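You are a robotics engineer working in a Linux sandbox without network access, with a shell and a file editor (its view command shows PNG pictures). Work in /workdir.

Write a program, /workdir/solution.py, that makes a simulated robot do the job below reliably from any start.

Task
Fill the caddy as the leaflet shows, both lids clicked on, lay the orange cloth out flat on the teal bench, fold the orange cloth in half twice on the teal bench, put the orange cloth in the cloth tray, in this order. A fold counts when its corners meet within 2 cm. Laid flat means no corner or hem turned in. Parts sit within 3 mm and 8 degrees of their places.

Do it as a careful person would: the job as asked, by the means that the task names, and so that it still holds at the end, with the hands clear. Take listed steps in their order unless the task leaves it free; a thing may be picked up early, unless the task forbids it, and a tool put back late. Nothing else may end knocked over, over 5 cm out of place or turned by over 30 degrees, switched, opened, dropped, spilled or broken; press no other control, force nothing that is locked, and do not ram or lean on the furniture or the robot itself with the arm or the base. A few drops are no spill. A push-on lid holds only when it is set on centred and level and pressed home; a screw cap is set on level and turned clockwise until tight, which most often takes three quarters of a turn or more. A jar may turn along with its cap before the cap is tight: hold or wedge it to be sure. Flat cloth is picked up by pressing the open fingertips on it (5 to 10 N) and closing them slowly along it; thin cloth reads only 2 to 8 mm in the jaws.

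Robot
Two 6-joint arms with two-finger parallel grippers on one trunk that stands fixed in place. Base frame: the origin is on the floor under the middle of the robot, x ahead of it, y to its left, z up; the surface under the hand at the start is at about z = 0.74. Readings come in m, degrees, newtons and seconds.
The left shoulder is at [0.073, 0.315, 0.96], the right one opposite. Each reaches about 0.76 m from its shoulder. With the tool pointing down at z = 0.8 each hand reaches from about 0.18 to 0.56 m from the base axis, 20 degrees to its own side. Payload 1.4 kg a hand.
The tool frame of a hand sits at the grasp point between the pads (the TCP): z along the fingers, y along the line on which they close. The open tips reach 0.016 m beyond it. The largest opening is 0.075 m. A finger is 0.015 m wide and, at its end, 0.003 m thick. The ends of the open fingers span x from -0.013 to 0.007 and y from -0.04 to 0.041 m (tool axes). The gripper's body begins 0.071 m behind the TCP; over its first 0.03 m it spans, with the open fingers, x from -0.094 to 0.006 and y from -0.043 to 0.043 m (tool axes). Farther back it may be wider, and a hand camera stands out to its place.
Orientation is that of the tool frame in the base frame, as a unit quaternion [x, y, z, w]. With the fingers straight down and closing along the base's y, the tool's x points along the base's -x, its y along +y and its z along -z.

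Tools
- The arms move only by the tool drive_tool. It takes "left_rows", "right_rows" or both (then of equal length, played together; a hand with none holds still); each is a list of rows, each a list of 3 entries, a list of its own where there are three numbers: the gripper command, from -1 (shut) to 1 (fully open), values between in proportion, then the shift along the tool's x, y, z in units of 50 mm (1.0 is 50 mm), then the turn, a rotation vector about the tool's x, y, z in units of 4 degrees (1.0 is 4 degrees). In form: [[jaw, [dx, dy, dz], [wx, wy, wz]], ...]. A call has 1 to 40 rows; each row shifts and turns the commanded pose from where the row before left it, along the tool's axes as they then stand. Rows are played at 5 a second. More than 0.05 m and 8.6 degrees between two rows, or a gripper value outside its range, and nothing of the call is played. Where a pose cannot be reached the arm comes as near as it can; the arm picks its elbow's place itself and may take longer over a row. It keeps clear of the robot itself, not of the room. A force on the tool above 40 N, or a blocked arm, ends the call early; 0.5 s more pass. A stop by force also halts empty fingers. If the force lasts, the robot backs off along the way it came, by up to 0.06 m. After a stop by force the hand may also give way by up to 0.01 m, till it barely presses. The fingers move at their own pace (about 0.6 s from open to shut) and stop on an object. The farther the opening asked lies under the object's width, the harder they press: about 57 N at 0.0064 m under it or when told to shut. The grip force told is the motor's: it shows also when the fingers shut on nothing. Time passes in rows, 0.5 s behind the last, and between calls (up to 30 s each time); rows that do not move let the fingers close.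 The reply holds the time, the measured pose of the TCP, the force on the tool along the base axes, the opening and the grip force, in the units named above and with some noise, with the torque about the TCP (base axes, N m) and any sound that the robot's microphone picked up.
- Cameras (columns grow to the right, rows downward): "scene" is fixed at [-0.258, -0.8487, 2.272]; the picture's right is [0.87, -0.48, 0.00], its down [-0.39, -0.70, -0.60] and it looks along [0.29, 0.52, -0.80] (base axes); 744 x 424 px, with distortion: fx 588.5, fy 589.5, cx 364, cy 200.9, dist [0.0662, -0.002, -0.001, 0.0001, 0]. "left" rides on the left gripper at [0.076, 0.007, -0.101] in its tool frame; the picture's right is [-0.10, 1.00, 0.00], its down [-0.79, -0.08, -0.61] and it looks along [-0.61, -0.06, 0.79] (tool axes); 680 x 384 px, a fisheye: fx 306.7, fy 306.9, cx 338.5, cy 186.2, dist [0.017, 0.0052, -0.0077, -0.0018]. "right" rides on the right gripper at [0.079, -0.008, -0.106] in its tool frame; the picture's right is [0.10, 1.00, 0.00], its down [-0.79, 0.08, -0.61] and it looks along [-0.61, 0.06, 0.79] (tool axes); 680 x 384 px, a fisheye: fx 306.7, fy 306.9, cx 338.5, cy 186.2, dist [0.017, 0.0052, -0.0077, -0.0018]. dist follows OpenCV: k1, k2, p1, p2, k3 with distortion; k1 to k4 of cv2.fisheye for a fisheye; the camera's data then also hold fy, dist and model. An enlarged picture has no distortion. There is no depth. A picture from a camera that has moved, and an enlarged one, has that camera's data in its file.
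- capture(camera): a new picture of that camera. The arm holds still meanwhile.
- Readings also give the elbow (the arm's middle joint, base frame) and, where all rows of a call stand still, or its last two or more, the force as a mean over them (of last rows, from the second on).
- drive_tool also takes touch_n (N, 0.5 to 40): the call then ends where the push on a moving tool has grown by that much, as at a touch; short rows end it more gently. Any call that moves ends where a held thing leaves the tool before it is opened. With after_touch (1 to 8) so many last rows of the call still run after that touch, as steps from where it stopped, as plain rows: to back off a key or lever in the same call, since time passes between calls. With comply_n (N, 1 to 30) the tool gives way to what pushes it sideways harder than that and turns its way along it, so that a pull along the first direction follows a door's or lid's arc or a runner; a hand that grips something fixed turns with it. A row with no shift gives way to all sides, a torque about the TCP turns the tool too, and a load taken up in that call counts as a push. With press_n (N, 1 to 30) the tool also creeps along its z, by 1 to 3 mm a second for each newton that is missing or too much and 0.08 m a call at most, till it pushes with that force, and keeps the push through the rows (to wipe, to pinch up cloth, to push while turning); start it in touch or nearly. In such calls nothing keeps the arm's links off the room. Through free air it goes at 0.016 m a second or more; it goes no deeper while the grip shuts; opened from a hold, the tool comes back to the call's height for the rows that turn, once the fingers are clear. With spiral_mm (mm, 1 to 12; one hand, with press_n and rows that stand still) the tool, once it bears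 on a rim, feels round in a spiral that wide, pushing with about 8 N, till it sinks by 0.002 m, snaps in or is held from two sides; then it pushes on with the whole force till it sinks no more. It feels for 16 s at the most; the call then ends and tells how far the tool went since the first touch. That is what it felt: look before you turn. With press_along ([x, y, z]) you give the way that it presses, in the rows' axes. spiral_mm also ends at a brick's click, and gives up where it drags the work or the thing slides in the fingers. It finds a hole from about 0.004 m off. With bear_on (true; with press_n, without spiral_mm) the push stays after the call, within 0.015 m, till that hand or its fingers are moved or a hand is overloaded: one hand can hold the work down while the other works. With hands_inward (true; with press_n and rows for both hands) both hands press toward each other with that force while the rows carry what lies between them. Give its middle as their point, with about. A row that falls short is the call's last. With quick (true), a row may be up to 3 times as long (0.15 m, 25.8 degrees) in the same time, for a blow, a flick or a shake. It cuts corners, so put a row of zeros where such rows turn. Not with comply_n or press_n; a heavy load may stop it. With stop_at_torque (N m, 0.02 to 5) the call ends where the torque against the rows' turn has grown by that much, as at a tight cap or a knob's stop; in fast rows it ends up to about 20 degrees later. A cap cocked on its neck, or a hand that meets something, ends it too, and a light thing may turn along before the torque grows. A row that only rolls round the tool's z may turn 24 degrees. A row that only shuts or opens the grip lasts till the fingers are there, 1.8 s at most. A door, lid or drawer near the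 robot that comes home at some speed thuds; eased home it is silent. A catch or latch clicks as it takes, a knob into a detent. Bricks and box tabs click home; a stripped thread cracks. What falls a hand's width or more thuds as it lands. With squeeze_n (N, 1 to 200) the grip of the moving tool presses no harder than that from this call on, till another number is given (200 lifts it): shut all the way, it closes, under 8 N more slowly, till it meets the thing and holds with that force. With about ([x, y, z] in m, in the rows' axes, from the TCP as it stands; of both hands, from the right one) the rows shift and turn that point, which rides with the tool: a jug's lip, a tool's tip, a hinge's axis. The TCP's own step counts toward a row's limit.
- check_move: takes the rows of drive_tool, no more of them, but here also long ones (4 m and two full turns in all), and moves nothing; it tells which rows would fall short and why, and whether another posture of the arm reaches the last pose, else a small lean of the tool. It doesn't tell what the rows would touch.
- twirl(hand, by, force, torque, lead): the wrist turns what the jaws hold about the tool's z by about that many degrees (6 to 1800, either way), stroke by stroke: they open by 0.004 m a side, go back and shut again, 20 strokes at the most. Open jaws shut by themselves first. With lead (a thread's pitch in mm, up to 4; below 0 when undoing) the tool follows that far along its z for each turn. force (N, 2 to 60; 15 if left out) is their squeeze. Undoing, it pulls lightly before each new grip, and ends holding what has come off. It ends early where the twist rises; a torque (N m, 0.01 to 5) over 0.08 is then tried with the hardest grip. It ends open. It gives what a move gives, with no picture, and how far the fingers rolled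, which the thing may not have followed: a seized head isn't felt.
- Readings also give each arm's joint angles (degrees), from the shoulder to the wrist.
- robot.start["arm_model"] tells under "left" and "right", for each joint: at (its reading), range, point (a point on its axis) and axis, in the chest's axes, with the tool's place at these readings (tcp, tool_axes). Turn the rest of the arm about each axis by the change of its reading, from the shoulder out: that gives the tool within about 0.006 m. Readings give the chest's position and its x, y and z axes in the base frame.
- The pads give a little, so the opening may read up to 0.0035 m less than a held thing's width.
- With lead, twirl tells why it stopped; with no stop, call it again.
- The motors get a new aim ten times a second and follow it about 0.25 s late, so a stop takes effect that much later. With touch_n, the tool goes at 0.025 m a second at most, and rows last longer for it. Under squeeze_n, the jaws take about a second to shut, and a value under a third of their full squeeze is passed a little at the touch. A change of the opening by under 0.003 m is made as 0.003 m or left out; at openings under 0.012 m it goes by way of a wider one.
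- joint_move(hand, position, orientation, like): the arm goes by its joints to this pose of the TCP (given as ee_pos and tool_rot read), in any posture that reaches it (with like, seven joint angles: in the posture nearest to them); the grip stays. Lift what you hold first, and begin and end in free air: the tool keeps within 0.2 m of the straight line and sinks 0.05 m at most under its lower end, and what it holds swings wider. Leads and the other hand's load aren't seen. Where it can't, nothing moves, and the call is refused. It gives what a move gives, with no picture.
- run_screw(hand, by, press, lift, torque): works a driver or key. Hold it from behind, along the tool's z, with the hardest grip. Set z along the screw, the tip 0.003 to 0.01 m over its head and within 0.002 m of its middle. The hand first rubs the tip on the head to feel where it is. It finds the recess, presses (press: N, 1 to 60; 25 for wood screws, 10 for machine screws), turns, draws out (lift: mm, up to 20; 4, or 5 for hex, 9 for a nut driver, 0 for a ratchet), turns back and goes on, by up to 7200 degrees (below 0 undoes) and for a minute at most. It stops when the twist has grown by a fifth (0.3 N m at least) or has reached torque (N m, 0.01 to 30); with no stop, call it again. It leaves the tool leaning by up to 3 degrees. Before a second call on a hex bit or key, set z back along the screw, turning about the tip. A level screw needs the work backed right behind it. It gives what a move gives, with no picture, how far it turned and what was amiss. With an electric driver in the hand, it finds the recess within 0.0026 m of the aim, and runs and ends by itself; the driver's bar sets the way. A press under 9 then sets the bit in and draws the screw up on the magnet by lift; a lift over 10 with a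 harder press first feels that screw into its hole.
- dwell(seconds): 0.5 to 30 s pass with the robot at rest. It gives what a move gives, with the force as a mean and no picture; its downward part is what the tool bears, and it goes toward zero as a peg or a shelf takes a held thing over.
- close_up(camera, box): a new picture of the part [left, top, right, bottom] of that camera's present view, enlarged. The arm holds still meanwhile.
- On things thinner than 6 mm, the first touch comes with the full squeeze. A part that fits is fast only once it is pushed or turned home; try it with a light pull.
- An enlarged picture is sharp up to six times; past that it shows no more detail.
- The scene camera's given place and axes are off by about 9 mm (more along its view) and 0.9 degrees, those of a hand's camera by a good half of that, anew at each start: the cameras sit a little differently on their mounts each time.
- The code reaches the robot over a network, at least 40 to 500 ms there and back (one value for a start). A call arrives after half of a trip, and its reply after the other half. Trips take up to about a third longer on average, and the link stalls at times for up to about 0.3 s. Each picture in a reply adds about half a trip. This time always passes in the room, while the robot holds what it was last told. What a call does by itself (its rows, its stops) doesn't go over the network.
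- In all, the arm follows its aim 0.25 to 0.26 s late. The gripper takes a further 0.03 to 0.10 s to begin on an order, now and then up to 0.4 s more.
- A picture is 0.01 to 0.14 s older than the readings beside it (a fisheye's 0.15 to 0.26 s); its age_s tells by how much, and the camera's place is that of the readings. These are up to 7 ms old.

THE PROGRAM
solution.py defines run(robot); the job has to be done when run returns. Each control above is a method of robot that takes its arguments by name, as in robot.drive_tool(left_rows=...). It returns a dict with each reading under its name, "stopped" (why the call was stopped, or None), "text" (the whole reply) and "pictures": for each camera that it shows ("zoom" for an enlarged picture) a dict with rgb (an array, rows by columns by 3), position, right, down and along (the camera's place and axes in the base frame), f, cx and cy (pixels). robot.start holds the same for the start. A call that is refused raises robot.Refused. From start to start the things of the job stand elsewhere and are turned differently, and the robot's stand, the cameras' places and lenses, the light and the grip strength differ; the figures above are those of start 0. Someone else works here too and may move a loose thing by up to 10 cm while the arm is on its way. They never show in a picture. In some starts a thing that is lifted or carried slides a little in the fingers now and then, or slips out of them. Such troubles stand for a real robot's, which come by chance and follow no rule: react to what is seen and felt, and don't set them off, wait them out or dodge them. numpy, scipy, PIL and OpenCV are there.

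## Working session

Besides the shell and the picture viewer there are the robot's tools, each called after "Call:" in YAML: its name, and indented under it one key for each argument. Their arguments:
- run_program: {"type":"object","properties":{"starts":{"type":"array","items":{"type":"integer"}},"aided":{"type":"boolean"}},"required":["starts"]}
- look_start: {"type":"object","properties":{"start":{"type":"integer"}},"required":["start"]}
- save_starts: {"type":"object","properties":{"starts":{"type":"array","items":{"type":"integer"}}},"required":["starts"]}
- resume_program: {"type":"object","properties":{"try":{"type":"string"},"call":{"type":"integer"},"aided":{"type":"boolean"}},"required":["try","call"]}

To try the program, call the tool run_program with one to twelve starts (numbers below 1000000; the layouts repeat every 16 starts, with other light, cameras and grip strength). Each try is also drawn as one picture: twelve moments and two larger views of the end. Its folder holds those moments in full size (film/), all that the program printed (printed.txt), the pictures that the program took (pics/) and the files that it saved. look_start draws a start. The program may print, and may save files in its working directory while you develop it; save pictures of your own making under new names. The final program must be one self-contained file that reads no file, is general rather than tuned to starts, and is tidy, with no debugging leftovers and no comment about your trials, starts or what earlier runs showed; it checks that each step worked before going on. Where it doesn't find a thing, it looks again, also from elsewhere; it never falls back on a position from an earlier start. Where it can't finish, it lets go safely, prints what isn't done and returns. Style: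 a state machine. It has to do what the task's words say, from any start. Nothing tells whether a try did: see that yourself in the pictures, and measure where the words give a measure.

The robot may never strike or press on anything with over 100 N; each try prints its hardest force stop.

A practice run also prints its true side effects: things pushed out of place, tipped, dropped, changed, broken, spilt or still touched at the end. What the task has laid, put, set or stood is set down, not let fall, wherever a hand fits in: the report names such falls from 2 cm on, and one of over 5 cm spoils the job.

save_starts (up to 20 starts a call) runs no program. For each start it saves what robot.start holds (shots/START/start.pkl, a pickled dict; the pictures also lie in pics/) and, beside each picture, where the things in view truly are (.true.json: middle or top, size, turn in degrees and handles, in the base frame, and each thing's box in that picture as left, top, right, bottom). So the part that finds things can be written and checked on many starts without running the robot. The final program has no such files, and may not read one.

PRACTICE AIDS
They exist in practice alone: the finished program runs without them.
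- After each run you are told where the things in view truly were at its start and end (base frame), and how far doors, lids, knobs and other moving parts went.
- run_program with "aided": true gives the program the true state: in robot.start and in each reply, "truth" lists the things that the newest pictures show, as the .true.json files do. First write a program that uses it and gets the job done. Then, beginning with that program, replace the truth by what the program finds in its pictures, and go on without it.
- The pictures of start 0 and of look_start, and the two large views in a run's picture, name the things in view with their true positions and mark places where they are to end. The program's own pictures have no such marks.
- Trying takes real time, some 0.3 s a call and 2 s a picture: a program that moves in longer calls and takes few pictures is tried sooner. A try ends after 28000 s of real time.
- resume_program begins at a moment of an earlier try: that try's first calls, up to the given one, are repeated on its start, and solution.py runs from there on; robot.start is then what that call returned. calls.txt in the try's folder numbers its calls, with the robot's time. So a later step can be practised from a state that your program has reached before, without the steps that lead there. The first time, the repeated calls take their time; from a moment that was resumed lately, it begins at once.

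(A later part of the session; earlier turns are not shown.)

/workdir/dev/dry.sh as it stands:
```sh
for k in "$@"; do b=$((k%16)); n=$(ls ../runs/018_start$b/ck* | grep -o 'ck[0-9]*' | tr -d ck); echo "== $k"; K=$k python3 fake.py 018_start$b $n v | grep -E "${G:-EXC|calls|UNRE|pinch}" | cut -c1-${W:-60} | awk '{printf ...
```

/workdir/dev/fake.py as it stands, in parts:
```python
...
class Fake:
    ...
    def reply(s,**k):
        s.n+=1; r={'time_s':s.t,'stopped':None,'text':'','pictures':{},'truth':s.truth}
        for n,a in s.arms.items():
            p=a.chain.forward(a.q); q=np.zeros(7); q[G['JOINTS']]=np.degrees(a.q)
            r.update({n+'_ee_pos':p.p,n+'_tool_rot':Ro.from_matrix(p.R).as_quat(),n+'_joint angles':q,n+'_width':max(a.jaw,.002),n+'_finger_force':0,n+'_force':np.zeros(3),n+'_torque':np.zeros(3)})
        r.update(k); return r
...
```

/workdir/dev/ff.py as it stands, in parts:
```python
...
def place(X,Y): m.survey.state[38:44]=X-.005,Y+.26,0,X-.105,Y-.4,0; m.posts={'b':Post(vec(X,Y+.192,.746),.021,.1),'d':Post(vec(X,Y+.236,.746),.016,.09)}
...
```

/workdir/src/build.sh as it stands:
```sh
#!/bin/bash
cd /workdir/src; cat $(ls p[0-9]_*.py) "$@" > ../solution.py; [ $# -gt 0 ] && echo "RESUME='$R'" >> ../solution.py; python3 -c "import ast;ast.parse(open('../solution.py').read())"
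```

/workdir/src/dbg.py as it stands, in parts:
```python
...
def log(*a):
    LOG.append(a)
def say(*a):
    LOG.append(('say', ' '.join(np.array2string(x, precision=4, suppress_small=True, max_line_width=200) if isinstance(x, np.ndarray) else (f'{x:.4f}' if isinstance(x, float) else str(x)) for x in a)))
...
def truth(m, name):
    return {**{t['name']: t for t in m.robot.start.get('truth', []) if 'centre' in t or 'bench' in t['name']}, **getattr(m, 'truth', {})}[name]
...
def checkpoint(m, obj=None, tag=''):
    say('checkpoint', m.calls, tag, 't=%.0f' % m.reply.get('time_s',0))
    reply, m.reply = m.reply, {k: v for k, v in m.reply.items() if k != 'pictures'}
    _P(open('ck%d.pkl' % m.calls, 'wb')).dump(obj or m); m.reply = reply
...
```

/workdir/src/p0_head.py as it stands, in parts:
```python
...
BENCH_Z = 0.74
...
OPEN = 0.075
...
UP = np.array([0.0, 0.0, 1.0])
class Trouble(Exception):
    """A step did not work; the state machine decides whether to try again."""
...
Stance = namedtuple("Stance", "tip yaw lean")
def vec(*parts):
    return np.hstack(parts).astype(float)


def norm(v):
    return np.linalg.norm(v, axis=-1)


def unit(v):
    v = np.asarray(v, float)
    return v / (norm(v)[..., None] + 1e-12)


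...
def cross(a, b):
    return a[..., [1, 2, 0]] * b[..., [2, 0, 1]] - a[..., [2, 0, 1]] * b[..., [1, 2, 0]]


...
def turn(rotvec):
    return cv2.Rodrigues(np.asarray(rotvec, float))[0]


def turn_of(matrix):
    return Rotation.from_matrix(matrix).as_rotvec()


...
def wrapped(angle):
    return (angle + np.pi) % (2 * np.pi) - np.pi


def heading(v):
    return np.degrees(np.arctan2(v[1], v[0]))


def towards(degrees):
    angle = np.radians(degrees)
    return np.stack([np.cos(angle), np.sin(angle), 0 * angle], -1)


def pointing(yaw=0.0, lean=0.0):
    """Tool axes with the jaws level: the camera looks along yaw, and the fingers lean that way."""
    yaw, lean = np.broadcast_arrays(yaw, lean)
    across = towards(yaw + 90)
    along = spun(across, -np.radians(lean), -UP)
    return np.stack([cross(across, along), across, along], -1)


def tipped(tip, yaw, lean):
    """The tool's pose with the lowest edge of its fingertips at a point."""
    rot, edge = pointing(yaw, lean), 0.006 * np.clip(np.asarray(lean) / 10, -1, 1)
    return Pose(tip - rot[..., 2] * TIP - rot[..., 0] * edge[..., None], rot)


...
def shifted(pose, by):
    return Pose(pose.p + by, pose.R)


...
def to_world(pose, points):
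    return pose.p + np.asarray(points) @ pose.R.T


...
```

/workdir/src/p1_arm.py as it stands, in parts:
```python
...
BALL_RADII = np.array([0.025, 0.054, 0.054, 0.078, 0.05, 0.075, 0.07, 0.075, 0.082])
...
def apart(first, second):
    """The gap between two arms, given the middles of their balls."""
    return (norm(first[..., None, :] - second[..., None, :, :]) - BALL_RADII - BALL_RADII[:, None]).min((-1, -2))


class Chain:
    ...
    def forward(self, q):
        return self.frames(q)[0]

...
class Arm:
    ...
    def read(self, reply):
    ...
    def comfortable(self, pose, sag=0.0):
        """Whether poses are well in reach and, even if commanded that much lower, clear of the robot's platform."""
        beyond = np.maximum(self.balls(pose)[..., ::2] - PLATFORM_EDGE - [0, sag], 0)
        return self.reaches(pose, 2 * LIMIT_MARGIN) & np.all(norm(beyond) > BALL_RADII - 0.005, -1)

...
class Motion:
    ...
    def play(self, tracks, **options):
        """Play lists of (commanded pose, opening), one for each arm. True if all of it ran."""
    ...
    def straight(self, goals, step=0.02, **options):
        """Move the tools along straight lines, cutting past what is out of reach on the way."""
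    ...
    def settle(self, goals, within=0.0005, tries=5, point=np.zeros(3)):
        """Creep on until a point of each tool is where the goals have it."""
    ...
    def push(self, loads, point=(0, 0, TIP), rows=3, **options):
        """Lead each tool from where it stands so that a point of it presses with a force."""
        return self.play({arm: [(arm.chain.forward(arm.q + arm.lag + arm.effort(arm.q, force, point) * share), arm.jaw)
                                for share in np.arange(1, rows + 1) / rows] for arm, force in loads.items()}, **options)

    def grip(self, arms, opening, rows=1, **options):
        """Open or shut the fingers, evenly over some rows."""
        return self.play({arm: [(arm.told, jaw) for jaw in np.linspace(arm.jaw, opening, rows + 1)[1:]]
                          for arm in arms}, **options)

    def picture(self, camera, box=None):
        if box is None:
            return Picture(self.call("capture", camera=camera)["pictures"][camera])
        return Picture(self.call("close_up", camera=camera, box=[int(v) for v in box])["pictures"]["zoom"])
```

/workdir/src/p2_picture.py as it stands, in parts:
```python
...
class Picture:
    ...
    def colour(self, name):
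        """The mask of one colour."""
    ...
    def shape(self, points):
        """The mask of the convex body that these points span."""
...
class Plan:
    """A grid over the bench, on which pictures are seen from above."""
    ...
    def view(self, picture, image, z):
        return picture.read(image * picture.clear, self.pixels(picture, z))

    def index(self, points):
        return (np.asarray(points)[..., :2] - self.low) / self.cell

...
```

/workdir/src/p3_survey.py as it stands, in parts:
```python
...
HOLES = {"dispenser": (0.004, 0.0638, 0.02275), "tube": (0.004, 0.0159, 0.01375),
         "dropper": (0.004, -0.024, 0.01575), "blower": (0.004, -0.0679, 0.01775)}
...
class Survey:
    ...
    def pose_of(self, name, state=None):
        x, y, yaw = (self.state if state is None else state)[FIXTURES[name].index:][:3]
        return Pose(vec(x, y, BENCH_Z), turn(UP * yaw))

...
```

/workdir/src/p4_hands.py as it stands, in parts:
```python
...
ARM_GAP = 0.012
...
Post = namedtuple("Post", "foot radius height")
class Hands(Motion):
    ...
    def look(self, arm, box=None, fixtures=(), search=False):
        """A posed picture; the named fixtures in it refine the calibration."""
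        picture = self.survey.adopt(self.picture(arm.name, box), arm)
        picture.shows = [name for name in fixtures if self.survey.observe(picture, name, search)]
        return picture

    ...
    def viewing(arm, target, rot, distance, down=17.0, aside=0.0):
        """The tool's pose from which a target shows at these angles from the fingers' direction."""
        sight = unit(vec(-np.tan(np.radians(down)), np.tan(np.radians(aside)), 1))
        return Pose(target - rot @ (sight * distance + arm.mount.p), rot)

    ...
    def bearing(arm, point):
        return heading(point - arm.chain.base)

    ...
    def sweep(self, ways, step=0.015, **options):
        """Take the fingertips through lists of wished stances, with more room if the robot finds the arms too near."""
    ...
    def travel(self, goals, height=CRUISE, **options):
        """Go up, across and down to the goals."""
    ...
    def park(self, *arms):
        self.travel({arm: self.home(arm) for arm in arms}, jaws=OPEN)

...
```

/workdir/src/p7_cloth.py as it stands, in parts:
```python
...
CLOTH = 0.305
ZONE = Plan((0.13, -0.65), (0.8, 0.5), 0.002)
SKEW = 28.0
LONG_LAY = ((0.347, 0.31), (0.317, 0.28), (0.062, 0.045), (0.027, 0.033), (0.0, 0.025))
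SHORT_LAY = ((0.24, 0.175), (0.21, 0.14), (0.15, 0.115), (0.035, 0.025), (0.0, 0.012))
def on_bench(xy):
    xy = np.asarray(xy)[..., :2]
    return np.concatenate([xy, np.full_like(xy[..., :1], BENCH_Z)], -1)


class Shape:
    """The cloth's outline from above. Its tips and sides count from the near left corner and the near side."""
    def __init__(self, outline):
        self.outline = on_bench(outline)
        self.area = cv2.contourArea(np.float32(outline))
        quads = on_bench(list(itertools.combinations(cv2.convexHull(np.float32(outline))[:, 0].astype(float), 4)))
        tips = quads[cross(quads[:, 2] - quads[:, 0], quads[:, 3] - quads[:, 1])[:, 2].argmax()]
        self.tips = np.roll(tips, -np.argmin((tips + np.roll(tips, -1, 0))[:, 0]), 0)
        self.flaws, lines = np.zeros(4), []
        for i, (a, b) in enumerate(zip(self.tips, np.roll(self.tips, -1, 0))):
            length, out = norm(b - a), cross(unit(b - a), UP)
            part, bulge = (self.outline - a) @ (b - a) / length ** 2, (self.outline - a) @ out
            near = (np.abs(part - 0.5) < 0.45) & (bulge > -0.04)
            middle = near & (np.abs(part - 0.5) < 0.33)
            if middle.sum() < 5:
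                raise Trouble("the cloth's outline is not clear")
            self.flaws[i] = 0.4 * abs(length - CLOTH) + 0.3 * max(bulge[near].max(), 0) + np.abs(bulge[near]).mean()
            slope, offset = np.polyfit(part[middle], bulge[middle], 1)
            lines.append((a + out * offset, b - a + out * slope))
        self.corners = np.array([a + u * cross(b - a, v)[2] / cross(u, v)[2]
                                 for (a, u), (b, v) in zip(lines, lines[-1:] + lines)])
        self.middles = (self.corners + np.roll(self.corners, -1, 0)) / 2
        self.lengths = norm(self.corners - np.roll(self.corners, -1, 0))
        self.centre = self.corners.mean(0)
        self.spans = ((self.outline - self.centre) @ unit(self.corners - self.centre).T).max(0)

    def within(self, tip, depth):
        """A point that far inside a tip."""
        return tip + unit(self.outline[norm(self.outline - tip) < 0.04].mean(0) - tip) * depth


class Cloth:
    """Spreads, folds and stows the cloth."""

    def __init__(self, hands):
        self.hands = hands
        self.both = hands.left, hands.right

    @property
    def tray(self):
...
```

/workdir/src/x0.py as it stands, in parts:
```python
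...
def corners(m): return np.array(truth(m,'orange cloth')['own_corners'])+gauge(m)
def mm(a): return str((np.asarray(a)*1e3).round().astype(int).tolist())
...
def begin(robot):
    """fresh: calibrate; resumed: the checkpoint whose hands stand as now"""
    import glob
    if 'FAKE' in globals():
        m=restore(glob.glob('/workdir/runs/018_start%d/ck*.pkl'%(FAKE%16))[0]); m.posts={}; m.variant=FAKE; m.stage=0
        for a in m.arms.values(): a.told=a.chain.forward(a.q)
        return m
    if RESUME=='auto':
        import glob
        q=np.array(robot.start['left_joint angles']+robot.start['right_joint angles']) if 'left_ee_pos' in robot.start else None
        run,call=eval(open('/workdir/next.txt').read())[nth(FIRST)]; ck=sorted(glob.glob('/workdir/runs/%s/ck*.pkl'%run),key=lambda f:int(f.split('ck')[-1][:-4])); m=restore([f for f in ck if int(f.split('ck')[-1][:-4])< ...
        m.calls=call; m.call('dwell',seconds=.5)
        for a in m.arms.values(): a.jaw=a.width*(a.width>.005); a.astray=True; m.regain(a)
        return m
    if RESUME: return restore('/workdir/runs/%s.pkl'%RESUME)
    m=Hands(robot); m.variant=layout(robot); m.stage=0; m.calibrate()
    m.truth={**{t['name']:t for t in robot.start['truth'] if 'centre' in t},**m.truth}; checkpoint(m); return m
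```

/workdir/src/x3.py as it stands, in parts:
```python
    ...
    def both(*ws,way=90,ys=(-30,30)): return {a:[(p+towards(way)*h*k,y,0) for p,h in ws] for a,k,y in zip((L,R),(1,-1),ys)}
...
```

View /workdir/v/a.png

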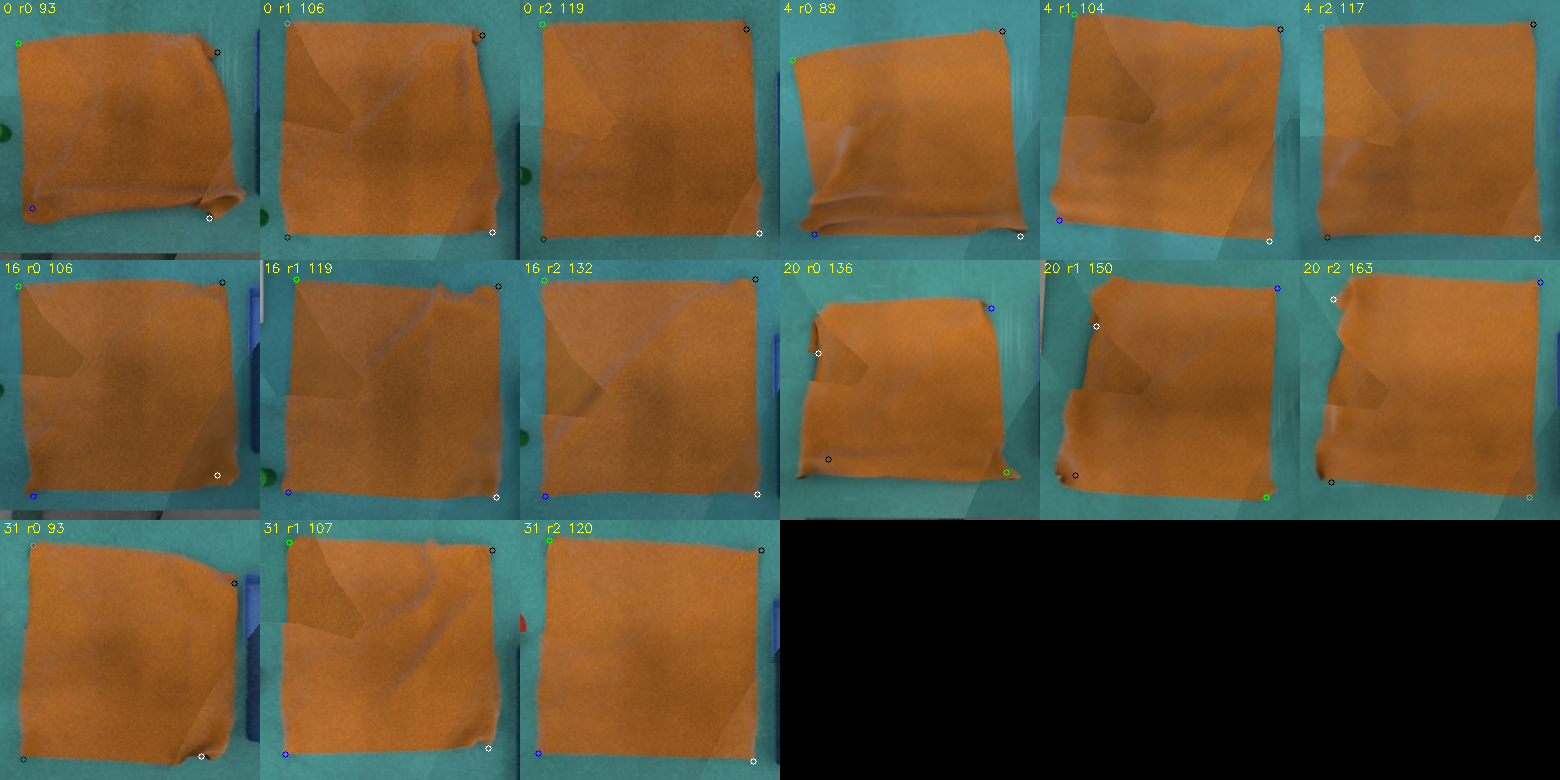

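```bash
cd /workdir/src; cp p7_cloth.py old7.txt; python3 - <<'EOF'
s=open('p1_arm.py').read()
s=s.replace('''    def grip(self, arms, opening, rows=1, **options):
        """Open or shut the fingers, evenly over some rows."""
        return self.play({arm: [(arm.told, jaw) for jaw in np.linspace(arm.jaw, opening, rows + 1)[1:]]
                          for arm in arms}, **options)''','''    def grip(self, arms, opening, rows=1, drift=np.zeros(3), **options):
        """Open or shut the fingers, evenly over some rows, while the hands drift."""
        return self.play({arm: [(shifted(arm.told, drift * part), arm.jaw + (opening - arm.jaw) * part)
                                for part in np.arange(1, rows + 1) / rows] for arm in arms}, **options)''')
open('p1_arm.py','w').write(s)
s=open('p7_cloth.py').read()
s=s[:s.index('class Cloth:')]
s=s.replace('SKEW = 28.0\n','')
s=s.replace('''        self.flaws, lines = np.zeros(4), []
''','''        lines = []
''').replace('''            near = (np.abs(part - 0.5) < 0.45) & (bulge > -0.04)
            middle = near & (np.abs(part - 0.5) < 0.33)
''','''            middle = (np.abs(part - 0.5) < 0.33) & (bulge > -0.04)
''').replace('''            self.flaws[i] = 0.4 * abs(length - CLOTH) + 0.3 * max(bulge[near].max(), 0) + np.abs(bulge[near]).mean()
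''','')
s=s.rstrip()+'''

    def unevenness(self):
        """By what share the outline falls short of the whole square."""
        return max(1 - self.spans.min() / self.spans.max(), 1 - self.lengths.min() / self.lengths.max(),
                   1.01 - self.area / CLOTH ** 2)

    def corner(self, way):
        """The index of the corner that lies farthest along a direction."""
        return int(np.argmax(self.corners @ way))


class Cloth:
    """Spreads, folds and stows the cloth."""

    def __init__(self, hands):
        self.hands = hands
        self.both = self.left, self.right = hands.left, hands.right

    @property
    def tray(self):
        return self.hands.survey.pose_of("tray")

    @property
    def site(self):
        """The middle of the free stretch of bench between tray and caddy."""
        return vec(np.clip(self.tray.p[0] + 0.01, 0.39, 0.43), self.tray.p[1] + 0.305, BENCH_Z)

    def _viewpoint(self, arm, target, alone):
        side, other = np.sign(arm.chain.base[1]), self.both[arm is self.left]
        for lean, distance, yaw in itertools.product((5, 10, 15, 20, 25, 30, 40), (0.44, 0.40), (55, 70, 40, 20, 0)):
            goal = self.hands.viewing(arm, target, pointing(-side * yaw, lean), distance, down=24)
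            balls = arm.balls(goal)
            room = apart(balls, other.balls(other.pose)) - 0.03 if alone else (balls[:, 1] - target[1]) * side - BALL_RADII
            if arm.comfortable(goal) and np.all(room > 0):
                return goal
        raise Trouble("there is no view of the cloth")

    @staticmethod
    def _outline(plan, pictures, z=BENCH_Z + 0.002):
        """The largest patch that some picture shows orange and none shows as bench or tray."""
        orange, teal, blue = (np.max([plan.view(picture, picture.colour(name), z) for picture in pictures], 0) > 0.5
                              for name in ("orange", "teal", "blue"))
        outlines = cv2.findContours(np.uint8(orange & ~teal & ~blue), cv2.RETR_EXTERNAL, cv2.CHAIN_APPROX_NONE)[0]
        outline = max(outlines, key=cv2.contourArea, default=None)
        if outline is None or cv2.contourArea(outline) * plan.cell ** 2 < 0.02 ** 2:
            raise Trouble("the cloth was not found")
        return plan.place(outline[:, 0, ::-1])

    def see(self, target, arms=None):
        """The cloth's shape, from pictures with the fingers open and shut."""
        hands, arms = self.hands, arms or self.both
        hands.travel({arm: self._viewpoint(arm, target, len(arms) == 1) for arm in arms}, 0.88, jaws=OPEN, rest=1)
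        pictures = [hands.look(arm) for arm in arms]
        hands.grip(arms, 0.0)
        return Shape(self._outline(ZONE, pictures + [hands.look(arm) for arm in arms]))

    def spot_corner(self, arm, near, outward):
        """The tip of a corner close by, and the direction into the cloth from it."""
        plan = Plan(near[:2] - 0.07, near[:2] + 0.07, 0.001)
        outline = on_bench(self._outline(plan, [self.hands.look(arm)]))
        tip = outline[np.argsort(outline @ outward)[-3:]].mean(0)
        if norm(tip - near) > 0.045:
            raise Trouble("the cloth's corner is not where it should be")
        return tip, unit(outline[norm(outline - tip) < 0.03].mean(0) - tip)

    def approach(self, spots, opening):
        """Bring the fingertips close over (point, yaw); a hand that holds the cloth leans out of the way."""
        hands = self.hands
        wishes = {arm: Stance(point + UP * 0.001, yaw, 0) for arm, (point, yaw) in spots.items()}
        holders = {arm: arm.stance for arm in self.both if arm.laden and arm not in spots}
        if holders:
            aside = hands.stances({**wishes, **holders}, opening, 0.03, ARM_GAP + 0.008)
            hands.sweep({arm: [aside[arm]] for arm in holders})
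        stances = hands.stances(wishes, opening, sag=0.03)
        overs = hands.stances({arm: stance._replace(tip=tipped(*stance).p - tipped(*stance).R[:, 2] * 0.05)
                               for arm, stance in stances.items()}, opening)
        hands.travel({arm: tipped(*stance) for arm, stance in overs.items()}, 0.82 if holders else 0.86,
                     jaws=opening, rest=1)
        return stances

    def touch_down(self, stances, force):
        hands, goals = self.hands, {arm: tipped(*stance) for arm, stance in stances.items()}
        hovers = {arm: shifted(goal, UP * 0.012) for arm, goal in goals.items()}
        hands.straight(hovers, 0.012, rest=1)
        hands.settle(hovers, 0.0015, 2)
        hands.straight(goals, 0.004)
        hands.push({arm: -force * UP for arm in stances})

    def pinch(self, stances, force=6, drift=np.zeros(3)):
        """Press the open fingertips on the cloth and close them along it."""
        hands, rows = self.hands, int(max(arm.jaw for arm in stances) / 0.005) + 1
        self.touch_down(stances, force)
        for _ in range(5):
            if hands.grip(stances, 0.0, rows, drift) and hands.grip(stances, 0.0, 2):
                break
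            loose = [arm for arm in stances if arm.name in (hands.reply["stopped"] or "")]
            rows, drift = 4, np.zeros(3)
            if loose:
                hands.push({arm: -force * UP for arm in loose})
        self.check_hold(stances)

    @staticmethod
    def check_hold(arms):
        if any(not 0.0008 < arm.width < 0.02 for arm in arms):
            raise Trouble("the cloth is not in the fingers")

    def rise(self, arms, height=0.07):
        self.hands.sweep({arm: [arm.stance._replace(tip=arm.stance.tip + UP * height)] for arm in arms})

    def release(self, arms, opening=0.04):
        self.hands.grip(arms, opening, 4)
        self.rise(arms)

    def line(self):
        """The middle, the heading and the length of the line from the right fingertips to the left."""
        left, right = (arm.stance.tip for arm in self.both)
        return (left + right) / 2, heading(left - right), norm(left - right)

    def swing(self, stops, length, step=0.015):
        """Carry the line between the hands through stops: (its middle, its heading, the two hands' yaws)."""
        self.hands.sweep({arm: [Stance(middle + towards(way) * length * side, yaws[i], 0) for middle, way, yaws in stops]
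                          for i, (arm, side) in enumerate(zip(self.both, (0.5, -0.5)))}, step, rest=1)
        self.check_hold(self.both)

    def hoist(self, top, way, yaws, length):
        """Lift the cloth off the bench, then turn it in the air."""
        middle, first, _ = self.line()
        held, spin = np.array([arm.stance.yaw for arm in self.both]), np.degrees(wrapped(np.radians(way - first)))
        aloft = vec((middle + top)[:2] / 2, top[2] - 0.25 * (top[2] - BENCH_Z))
        self.swing([(middle + UP * 0.05, first, held), (aloft, first, held)]
                   + [(top, first + spin * part, held + (yaws - held) * part) for part in (1 / 3, 2 / 3, 1)], length, 0.02)

    def spread(self, shape, side):
        """Take up one side by its corners, stretch it, and lay the cloth down by dragging it towards the robot."""
        ends = shape.tips[[side, (side + 1) % 4]]
        spin = np.degrees(wrapped(np.radians(90 - heading(ends[0] - ends[1]))))
        self.pinch(self.approach({arm: (shape.within(end, 0.018), yaw - spin / 2)
                                  for arm, end, yaw in zip(self.both, ends, (-45, 45))}, 0.05))
        yaws = np.clip([arm.stance.yaw + spin for arm in self.both], -100, 100)
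        top, easy, length = self.site + UP * 0.32, np.array([-30.0, 30.0]), self.line()[2]
        self.hoist(top, 90, easy, length)
        while length < CLOTH - 0.028 and length - self.line()[2] < 0.01:
            length = min(length + 0.024, CLOTH - 0.028)
            self.swing([(top, 90, easy)], length, 0.02)
        self.swing([(self.site + vec(back - 0.137, 0, height), 90, easy if height > 0.1 else yaws)
                    for back, height in LONG_LAY], self.line()[2])
        self.release(self.both)

    def drag(self, shape, away):
        """Press on the far or the near corners and pull them along and apart: what is turned under behind unrolls."""
        hands, leading, trailing = self.hands, *([[3, 2], [0, 1]][::1 if away else -1])
        spots = [shape.within(tip, 0.022) for tip in shape.tips[leading]]
        veer = 2 * (shape.spans[trailing] - 0.5 * shape.spans[leading]) @ [1, -1]
        middle = vec(0.63 if away else 0.285, self.site[1] + np.clip(veer, -0.02, 0.0 if away else 0.04), BENCH_Z)
        half = min(norm(spots[0] - spots[1]) + 0.04, CLOTH - 0.022) / 2
        stances = self.approach({arm: (spot, hands.bearing(arm, spot)) for arm, spot in zip(self.both, spots)}, 0.0)
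        self.touch_down(stances, 3)
        hands.sweep({arm: [stances[arm]._replace(tip=middle + vec(0, side, 0.001), lean=0)]
                     for arm, side in zip(self.both, (half, -half))}, 0.012, press=3, rest=1)
        self.rise(self.both, 0.05)
        return middle + vec(-0.135 if away else 0.135, 0, 0)

    def strip_place(self):
        """The middle and the heading of the once folded cloth; askew, so that both hands fit at its near end."""
        return vec(0.46, np.clip(0, self.tray.p[1] + 0.27, self.tray.p[1] + 0.28 + 0.07 * (self.tray.p[0] > 0.41)), BENCH_Z), 28.0

    def fold_once(self, shape):
        """Hang the cloth from the ends of its middle line and lay it down double. The right hand keeps its hold."""
        ends = shape.middles[[3, 1]]
        ends += unit(ends[::-1] - ends) * [[0.015], [0.012]]
        self.pinch(self.approach({arm: (end, heading(ends[0] - ends[1])) for arm, end in zip(self.both, ends)}, 0.05))
        centre, way = self.strip_place()
        stops = [(centre + towards(way + 90) * (back - CLOTH / 4) + UP * height, way, np.array([way, way]))
                 for back, height in SHORT_LAY]
        length = self.line()[2] + 0.003
        self.hoist(*stops[0], length)
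        self.swing(stops[1:], length, 0.012)
        self.release([self.left])
        return centre, way

    def fold_twice(self, strip, way):
        """Carry the near end over to the far one. The hands turn as the end does, so that it comes to lie flat."""
        hands, left, right = self.hands, self.left, self.right
        near, far = (strip.corners[strip.corner(towards(way + angle))] for angle in (135, 45))
        way = heading(far - near)
        along, across = towards(way), towards(way + 90)
        left.strictness = 5
        stance = self.approach({left: (near + towards(way - 45) * 0.016, way - 45)}, 0.06)[left]
        tip, inward = self.spot_corner(left, near, towards(way + 135))
        self.pinch({left: stance._replace(tip=tip + inward * 0.016 + UP * 0.001)})
        left.strictness = right.strictness = 2
        starts, width = on_bench([arm.stance.tip for arm in self.both]), self.line()[2]

        def arc(corner, *stops):
            ends = corner - across * [[0.002], [0.002 + width]] - along * [[0.043], [0.028]]
            hands.sweep({arm: [Stance(start + (end - start) * part + UP * height, way + first + spin * turned, 0)
                               for part, height, turned in stops]
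                         for arm, start, end, first, spin in zip(self.both, starts, ends, (-45, 0), (-90, -130))},
                        0.01, rest=1)
            self.check_hold(self.both)

        far = far - along * 0.09
        arc(far, (0, 0.04, 0.2), (0, 0.13, 0.6), (0.25, 0.11, 0.8), (0.7, 0.045, 1))
        far = self.spot_corner(left, far, towards(way + 45))[0]
        arc(far, (1, 0.014, 1))
        self.release(self.both)
        return far, way

    def smooth(self, corner, way, inside):
        """Sweep the fingertips outward just over the top layers, which turns a curled corner flat."""
        hands, along = self.hands, towards(way)
        start = corner - along * 0.065 - towards(way + 90) * inside + UP * 0.009
        stance = hands.stances({self.left: Stance(start, way - 90, 0)}, 0.0)[self.left]
        goal = {self.left: tipped(*stance)}
        hands.travel({self.left: shifted(tipped(*stance), UP * 0.03)}, 0.82, jaws=0.0)
        hands.straight(goal, 0.008, rest=1)
        hands.settle(goal, 0.001, 2)
        hands.sweep({self.left: [stance._replace(tip=start + along * ahead + UP * height)
                                 for ahead, height in ((0.08, 0), (0.09, 0.03))]}, 0.008)

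    def stow(self, packet, way):
        """Take the packet by its last crease, which wraps all layers, and draw it over the rim into the tray."""
        hands, right = self.hands, self.right
        side = int(np.argmax(packet.middles @ towards(way + 180)))
        first = heading(cross(packet.corners[(side + 1) % 4] - packet.corners[side], UP)) % 360
        last = 270 + np.degrees(wrapped(4 * turn_of(self.tray.R)[2]) / 4)
        spot = packet.middles[side] - towards(first) * 0.008
        hands.park(self.left)
        right.strictness = 4
        self.pinch(self.approach({right: (spot, first - 180 + 90)}, 0.044), 5, -towards(first) * 0.022)
        right.strictness = 1
        end = self.tray.p + towards(last) * 0.062
        stops = [(spot + UP * 0.015, first)] + [(end - towards(last) * back + UP * height, last) for back, height in (
            (0.24, 0.03), (0.2, 0.045), (0.1, 0.045), (0.02, 0.025), (0, 0.016))]
        hands.sweep({right: [Stance(tip, course - 90, 0) for tip, course in stops]}, 0.012, rest=1)
        self.check_hold([right])
        self.release([right], 0.03)
'''
open('p7_cloth.py','w').write(s)
EOF
cat > xc.py <<'EOF'

def rect(m,p,hx,hy,yaw=0): m.model=p+np.array([[1,1,0],[1,-1,0],[-1,-1,0],[-1,1,0.]])*[hx,hy,0]@turn(UP*np.radians(yaw)).T
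def seen(m,C,target,tag,arms=None):
    if 'FAKE' in globals():
        try: C.see(target,arms)
        except Trouble as e:
            if 'not found' not in str(e) and 'not clear' not in str(e): raise
        q=m.model; d=q-q.mean(0); q=q[np.argsort(np.arctan2(d[:,1],d[:,0]))]
        return Shape(np.vstack([np.linspace(q[i-1],q[i],100) for i in range(4)])[:,:2])
    s=C.see(target,arms); t=truth(m,'orange cloth'); c=corners(m)
    log('see',m.calls,tag,s.outline[:,:2],s.tips[:,:2],c); d=np.sort(norm(c[:,None]-c[None])[np.triu_indices(4,1)])
    say(tag,m.calls,'open %.2f top %d'%(t['lies_open'],t['top_z']*1e3-740),'A%.2f U%.3f'%(s.area/CLOTH**2,s.unevenness()),'len',mm(s.lengths),'span',mm(s.spans),'gaps',mm(d[:2] if 'fold1' in tag else d[-2:] if tag[0]!='r' else d[:1]))
    return s
_pinch=Cloth.pinch
def _p(self,st,*a,**k):
    try: _pinch(self,st,*a,**k)
    finally: say('  pinch',self.hands.calls,*['%s %.0f/%.0f w%.1f %s'%(a.name[0],*a.stance[1:],a.width*1e3,mm(a.stance.tip-s.tip)) for a,s in st.items()],*['held %.0f/%.0f'%a.stance[1:] for a in self.both if a.laden and a not in st])
Cloth.pinch=_p
_rel=Cloth.release
def _r(self,arms,*a,**k):
    say('  drop',self.hands.calls,*['%s %.0f/%.0f w%.1f %s'%(a.name[0],*a.stance[1:],a.width*1e3,mm(a.stance.tip)) for a in arms]); _rel(self,arms,*a,**k)
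Cloth.release=_r
_sc=Cloth.spot_corner
def _s(self,arm,near,out):
    if 'FAKE' in globals(): return near,-out
    r=_sc(self,arm,near,out); c=corners(self.hands); c=c[np.argsort(norm(c-r[0]))[:2]]; say('  corner',self.hands.calls,'off',mm(r[0]-near),'true',mm(c-r[0])); return r
Cloth.spot_corner=_s
def nth(first):
    import glob
    return int(_os.environ.get('NTH',0)) if 'FAKE' in globals() else max(int(d.split('/')[-1][:3]) for d in glob.glob('/workdir/runs/[0-9][0-9][0-9]_*'))-first
EOF
python3 - <<'EOF'
s=open('/workdir/src/x0.py').read()
s=s.replace("        for a in m.arms.values(): a.told=a.chain.forward(a.q)\n","""        for a in m.arms.values(): a.told=a.chain.forward(a.q)
        if _os.environ.get('XY'):
            X,Y=map(float,_os.environ['XY'].split(',')); m.survey.state[38:40]=X-.005,Y+.26; m.survey.state[41:43]=X-.105,Y-.4
            m.posts={n:Post(to_world(m.survey.pose_of('caddy'),vec(x,y,.006)),r,.1) for n,(x,y,r) in HOLES.items()}
""")
open('/workdir/src/x0.py','w').write(s)
EOF
cat > x6.py <<'EOF'

def peek(m,F,H):
    L=m.left; m.park(m.right); m.travel({L:m.viewing(L,F,pointing(H-100,20),.2,10)},.85,rest=1,jaws=OPEN); m.look(L)
def flatten(m,C):
    c=C.site; rect(m,c,.12,.12); n=0; sides=[0,3,1,0,3,1]
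    for i in range(12):
        s=seen(m,C,c,'r%d'%i); near=s.centre[0]<.46
        if near and s.unevenness()<.045+.002*i: return s
        if s.area<.68*CLOTH**2 or n>5: C.spread(s,sides.pop(0)); c=C.site; n=0
        else: c=C.drag(s,near); n+=1
        rect(m,c,.152*(1 if i>1 else .9),.152)
    raise Trouble('not flat')
def work(robot):
    m=begin(robot); C=Cloth(m)
    if not hasattr(m,'flat'): m.flat=flatten(m,C); checkpoint(m,tag='flat')
    if not hasattr(m,'strip'):
        c,m.way=C.fold_once(m.flat); rect(m,c,.152,.076,m.way); m.strip=seen(m,C,c,'fold1',[m.left]); checkpoint(m,tag='strip')
    def tell(t): say(t,m.calls,mm((corners(m)-F)@np.array([towards(H),towards(H+90),UP]).T))
    if not hasattr(m,'packet'):
        F,H=C.fold_twice(m.strip,m.way); m.left.strictness=m.right.strictness=1; peek(m,F,H); tell('free'); C.smooth(F,H,.014); peek(m,F,H); tell('wiped')
        c=F-(towards(H)+towards(H+90))*.076; rect(m,c,.076,.076,H); m.packet=seen(m,C,c,'fold2'); m.way=H; checkpoint(m,tag='packet')
    C.stow(m.packet,m.way); rect(m,C.tray.p,.076,.076); seen(m,C,C.tray.p,'tray',[m.right]); checkpoint(m)
EOF
R= ./build.sh dbg.py x0.py xc.py x6.py; cd ../dev; for xy in .49,.05 .54,0 .54,.2 .44,.1; do XY=$xy G="EXC|UNR|calls|pinch |drop" W=110 bash dry.sh 4 | sed 's/ w2.0 \[[^]]*\]//g'; done
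```

```text
== 4
calls 126 t 279 |   pinch 43 l -51/10 r 45/7 |   drop 49 l -51/-0 r 45/-0 |   pinch 94 l 84/2 r 90/-1 |   drop 96 l -14/48 |   pinch 110 l -29/17 held 22/-20 |   drop 113 l -107/12 r -102/-28 |   pinch 144 r 118/-0 |   drop 148 r -138/-4 | 
== 4
calls 124 t 273 |   pinch 43 l -45/6 r 51/10 |   drop 49 l -45/-0 r 51/-0 |   pinch 93 l 78/2 r 90/-0 |   drop 95 l -2/48 |   pinch 109 l -23/14 held -8/-32 |   drop 112 l -107/16 r -96/-28 |   pinch 143 r 119/-0 |   drop 147 r -144/-12 | 
== 4
calls 123 t 262 |   pinch 43 l -51/10 r 45/6 |   drop 49 l -51/0 r 45/0 |   pinch 93 l 90/2 r 90/-1 |   drop 95 l 10/32 |   pinch 110 l -35/21 held 4/-20 |   drop 113 l -107/16 r -84/-28 |   pinch 144 r 118/-1 |   drop 146 r 126/-8 | 
== 4
calls 127 t 293 |   pinch 43 l -51/10 r 45/7 |   drop 49 l -51/-0 r 45/0 |   pinch 95 l 90/2 r 90/-1 |   drop 97 l 4/44 |   pinch 111 l -29/18 held 22/-20 |   drop 114 l -107/16 r -96/-28 |   pinch 145 r 118/-0 |   drop 149 r -138/-12 | 
```

```bash
cd /workdir/src; ls -la; wc -l p*.py x*.py dbg.py; cat p0_head.py
```

```text
total 172
drwxr-xr-x 2 agent agent  4096 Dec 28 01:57 .
drwxr-xr-x 9 agent agent  4096 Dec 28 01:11 ..
-rwxr-xr-x 1 agent agent   193 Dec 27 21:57 build.sh
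-rw-r--r-- 1 agent agent  2681 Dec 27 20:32 dbg.py
-rw-r--r-- 1 agent agent 10896 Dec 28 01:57 old7.txt
-rw-r--r-- 1 agent agent  3329 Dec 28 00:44 p0_head.py
-rw-r--r-- 1 agent agent 18025 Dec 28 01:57 p1_arm.py
-rw-r--r-- 1 agent agent  9397 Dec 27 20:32 p2_picture.py
-rw-r--r-- 1 agent agent 11931 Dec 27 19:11 p3_survey.py
-rw-r--r-- 1 agent agent 12923 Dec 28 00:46 p4_hands.py
-rw-r--r-- 1 agent agent 15610 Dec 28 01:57 p7_cloth.py
-rw-r--r-- 1 agent agent  1182 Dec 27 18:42 t1.py
-rw-r--r-- 1 agent agent  1068 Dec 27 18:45 t2.py
-rw-r--r-- 1 agent agent  1283 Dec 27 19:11 t3.py
-rw-r--r-- 1 agent agent  2272 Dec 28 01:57 x0.py
-rw-r--r-- 1 agent agent   507 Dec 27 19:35 x1.py
-rw-r--r-- 1 agent agent  1018 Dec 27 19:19 x2.py
-rw-r--r-- 1 agent agent  9909 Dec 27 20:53 x3.py
-rw-r--r-- 1 agent agent  2176 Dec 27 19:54 x4.py
-rw-r--r-- 1 agent agent   365 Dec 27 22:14 x5.py
-rw-r--r-- 1 agent agent  1341 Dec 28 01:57 x6.py
-rw-r--r-- 1 agent agent  1912 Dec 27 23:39 x7.py
-rw-r--r-- 1 agent agent  3359 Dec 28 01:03 x8.py
-rw-r--r-- 1 agent agent  2853 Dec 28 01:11 x9.py
-rw-r--r-- 1 agent agent  1939 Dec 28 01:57 xc.py
   134 p0_head.py
   353 p1_arm.py
   191 p2_picture.py
   213 p3_survey.py
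   221 p4_hands.py
   280 p7_cloth.py
    33 x0.py
     8 x1.py
    11 x2.py
   131 x3.py
    31 x4.py
     6 x5.py
    22 x6.py
    22 x7.py
    42 x8.py
    34 x9.py
    30 xc.py
    50 dbg.py
  1812 total
"""Fill the cleaning caddy, then flatten the cloth, fold it twice and put it in the tray."""
import itertools
import re
from collections import namedtuple
from contextlib import suppress

import cv2
import numpy as np
from scipy.linalg import block_diag
from scipy.ndimage import gaussian_filter1d
from scipy.spatial.transform import Rotation

BENCH_Z = 0.74
HANDS = ("left", "right")
OPEN = 0.075
TIP = 0.015
UP = np.array([0.0, 0.0, 1.0])


class Trouble(Exception):
    """A step did not work; the state machine decides whether to try again."""


# ------------------------------------------------------------------ geometry

Pose = namedtuple("Pose", "p R")
Stance = namedtuple("Stance", "tip yaw lean")


def vec(*parts):
    return np.hstack(parts).astype(float)


def norm(v):
    return np.linalg.norm(v, axis=-1)


def unit(v):
    v = np.asarray(v, float)
    return v / (norm(v)[..., None] + 1e-12)


def dot(a, b):
    return (a * b).sum(-1)


def cross(a, b):
    return a[..., [1, 2, 0]] * b[..., [2, 0, 1]] - a[..., [2, 0, 1]] * b[..., [1, 2, 0]]


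def spun(axis, angle, v):
    """Vectors turned about unit axes."""
    cos, sin = np.cos(angle)[..., None], np.sin(angle)[..., None]
    return v * cos + cross(axis, v) * sin + axis * dot(axis, v)[..., None] * (1 - cos)


def turn(rotvec):
    return cv2.Rodrigues(np.asarray(rotvec, float))[0]


def turn_of(matrix):
    return Rotation.from_matrix(matrix).as_rotvec()


def squared_up(matrix):
    u, _, v = np.linalg.svd(matrix)
    return u @ v


def angle_about(axis, a, b):
    return np.arctan2(dot(axis, cross(a, b)), dot(a, b) - dot(a, axis) * dot(b, axis))


def wrapped(angle):
    return (angle + np.pi) % (2 * np.pi) - np.pi


def heading(v):
    return np.degrees(np.arctan2(v[1], v[0]))


def towards(degrees):
    angle = np.radians(degrees)
    return np.stack([np.cos(angle), np.sin(angle), 0 * angle], -1)


def pointing(yaw=0.0, lean=0.0):
    """Tool axes with the jaws level: the camera looks along yaw, and the fingers lean that way."""
    yaw, lean = np.broadcast_arrays(yaw, lean)
    across = towards(yaw + 90)
    along = spun(across, -np.radians(lean), -UP)
    return np.stack([cross(across, along), across, along], -1)


def tipped(tip, yaw, lean):
    """The tool's pose with the lowest edge of its fingertips at a point."""
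    rot, edge = pointing(yaw, lean), 0.006 * np.clip(np.asarray(lean) / 10, -1, 1)
    return Pose(tip - rot[..., 2] * TIP - rot[..., 0] * edge[..., None], rot)


def stance_of(pose):
    yaw = heading(cross(pose.R[:, 1], UP))
    lean = np.degrees(np.arctan2(pose.R[:, 2] @ towards(yaw), -pose.R[2, 2]))
    return Stance(pose.p - tipped(0, yaw, lean).p, yaw, lean)


def stacked(poses):
    return Pose(*map(np.array, zip(*poses)))


def picked(poses, which):
    return Pose(poses.p[which], poses.R[which])


def shifted(pose, by):
    return Pose(pose.p + by, pose.R)


def between(a, b, part):
    return Pose(a.p + (b.p - a.p) * part, a.R @ turn(turn_of(a.R.T @ b.R) * part))


def to_world(pose, points):
    return pose.p + np.asarray(points) @ pose.R.T


def carried(poses, points):
    """Where each of several poses takes the same points."""
    return poses.p[..., None, :] + points @ np.swapaxes(poses.R, -1, -2)


def to_local(pose, points):
    return (np.asarray(points) - pose.p) @ pose.R
```

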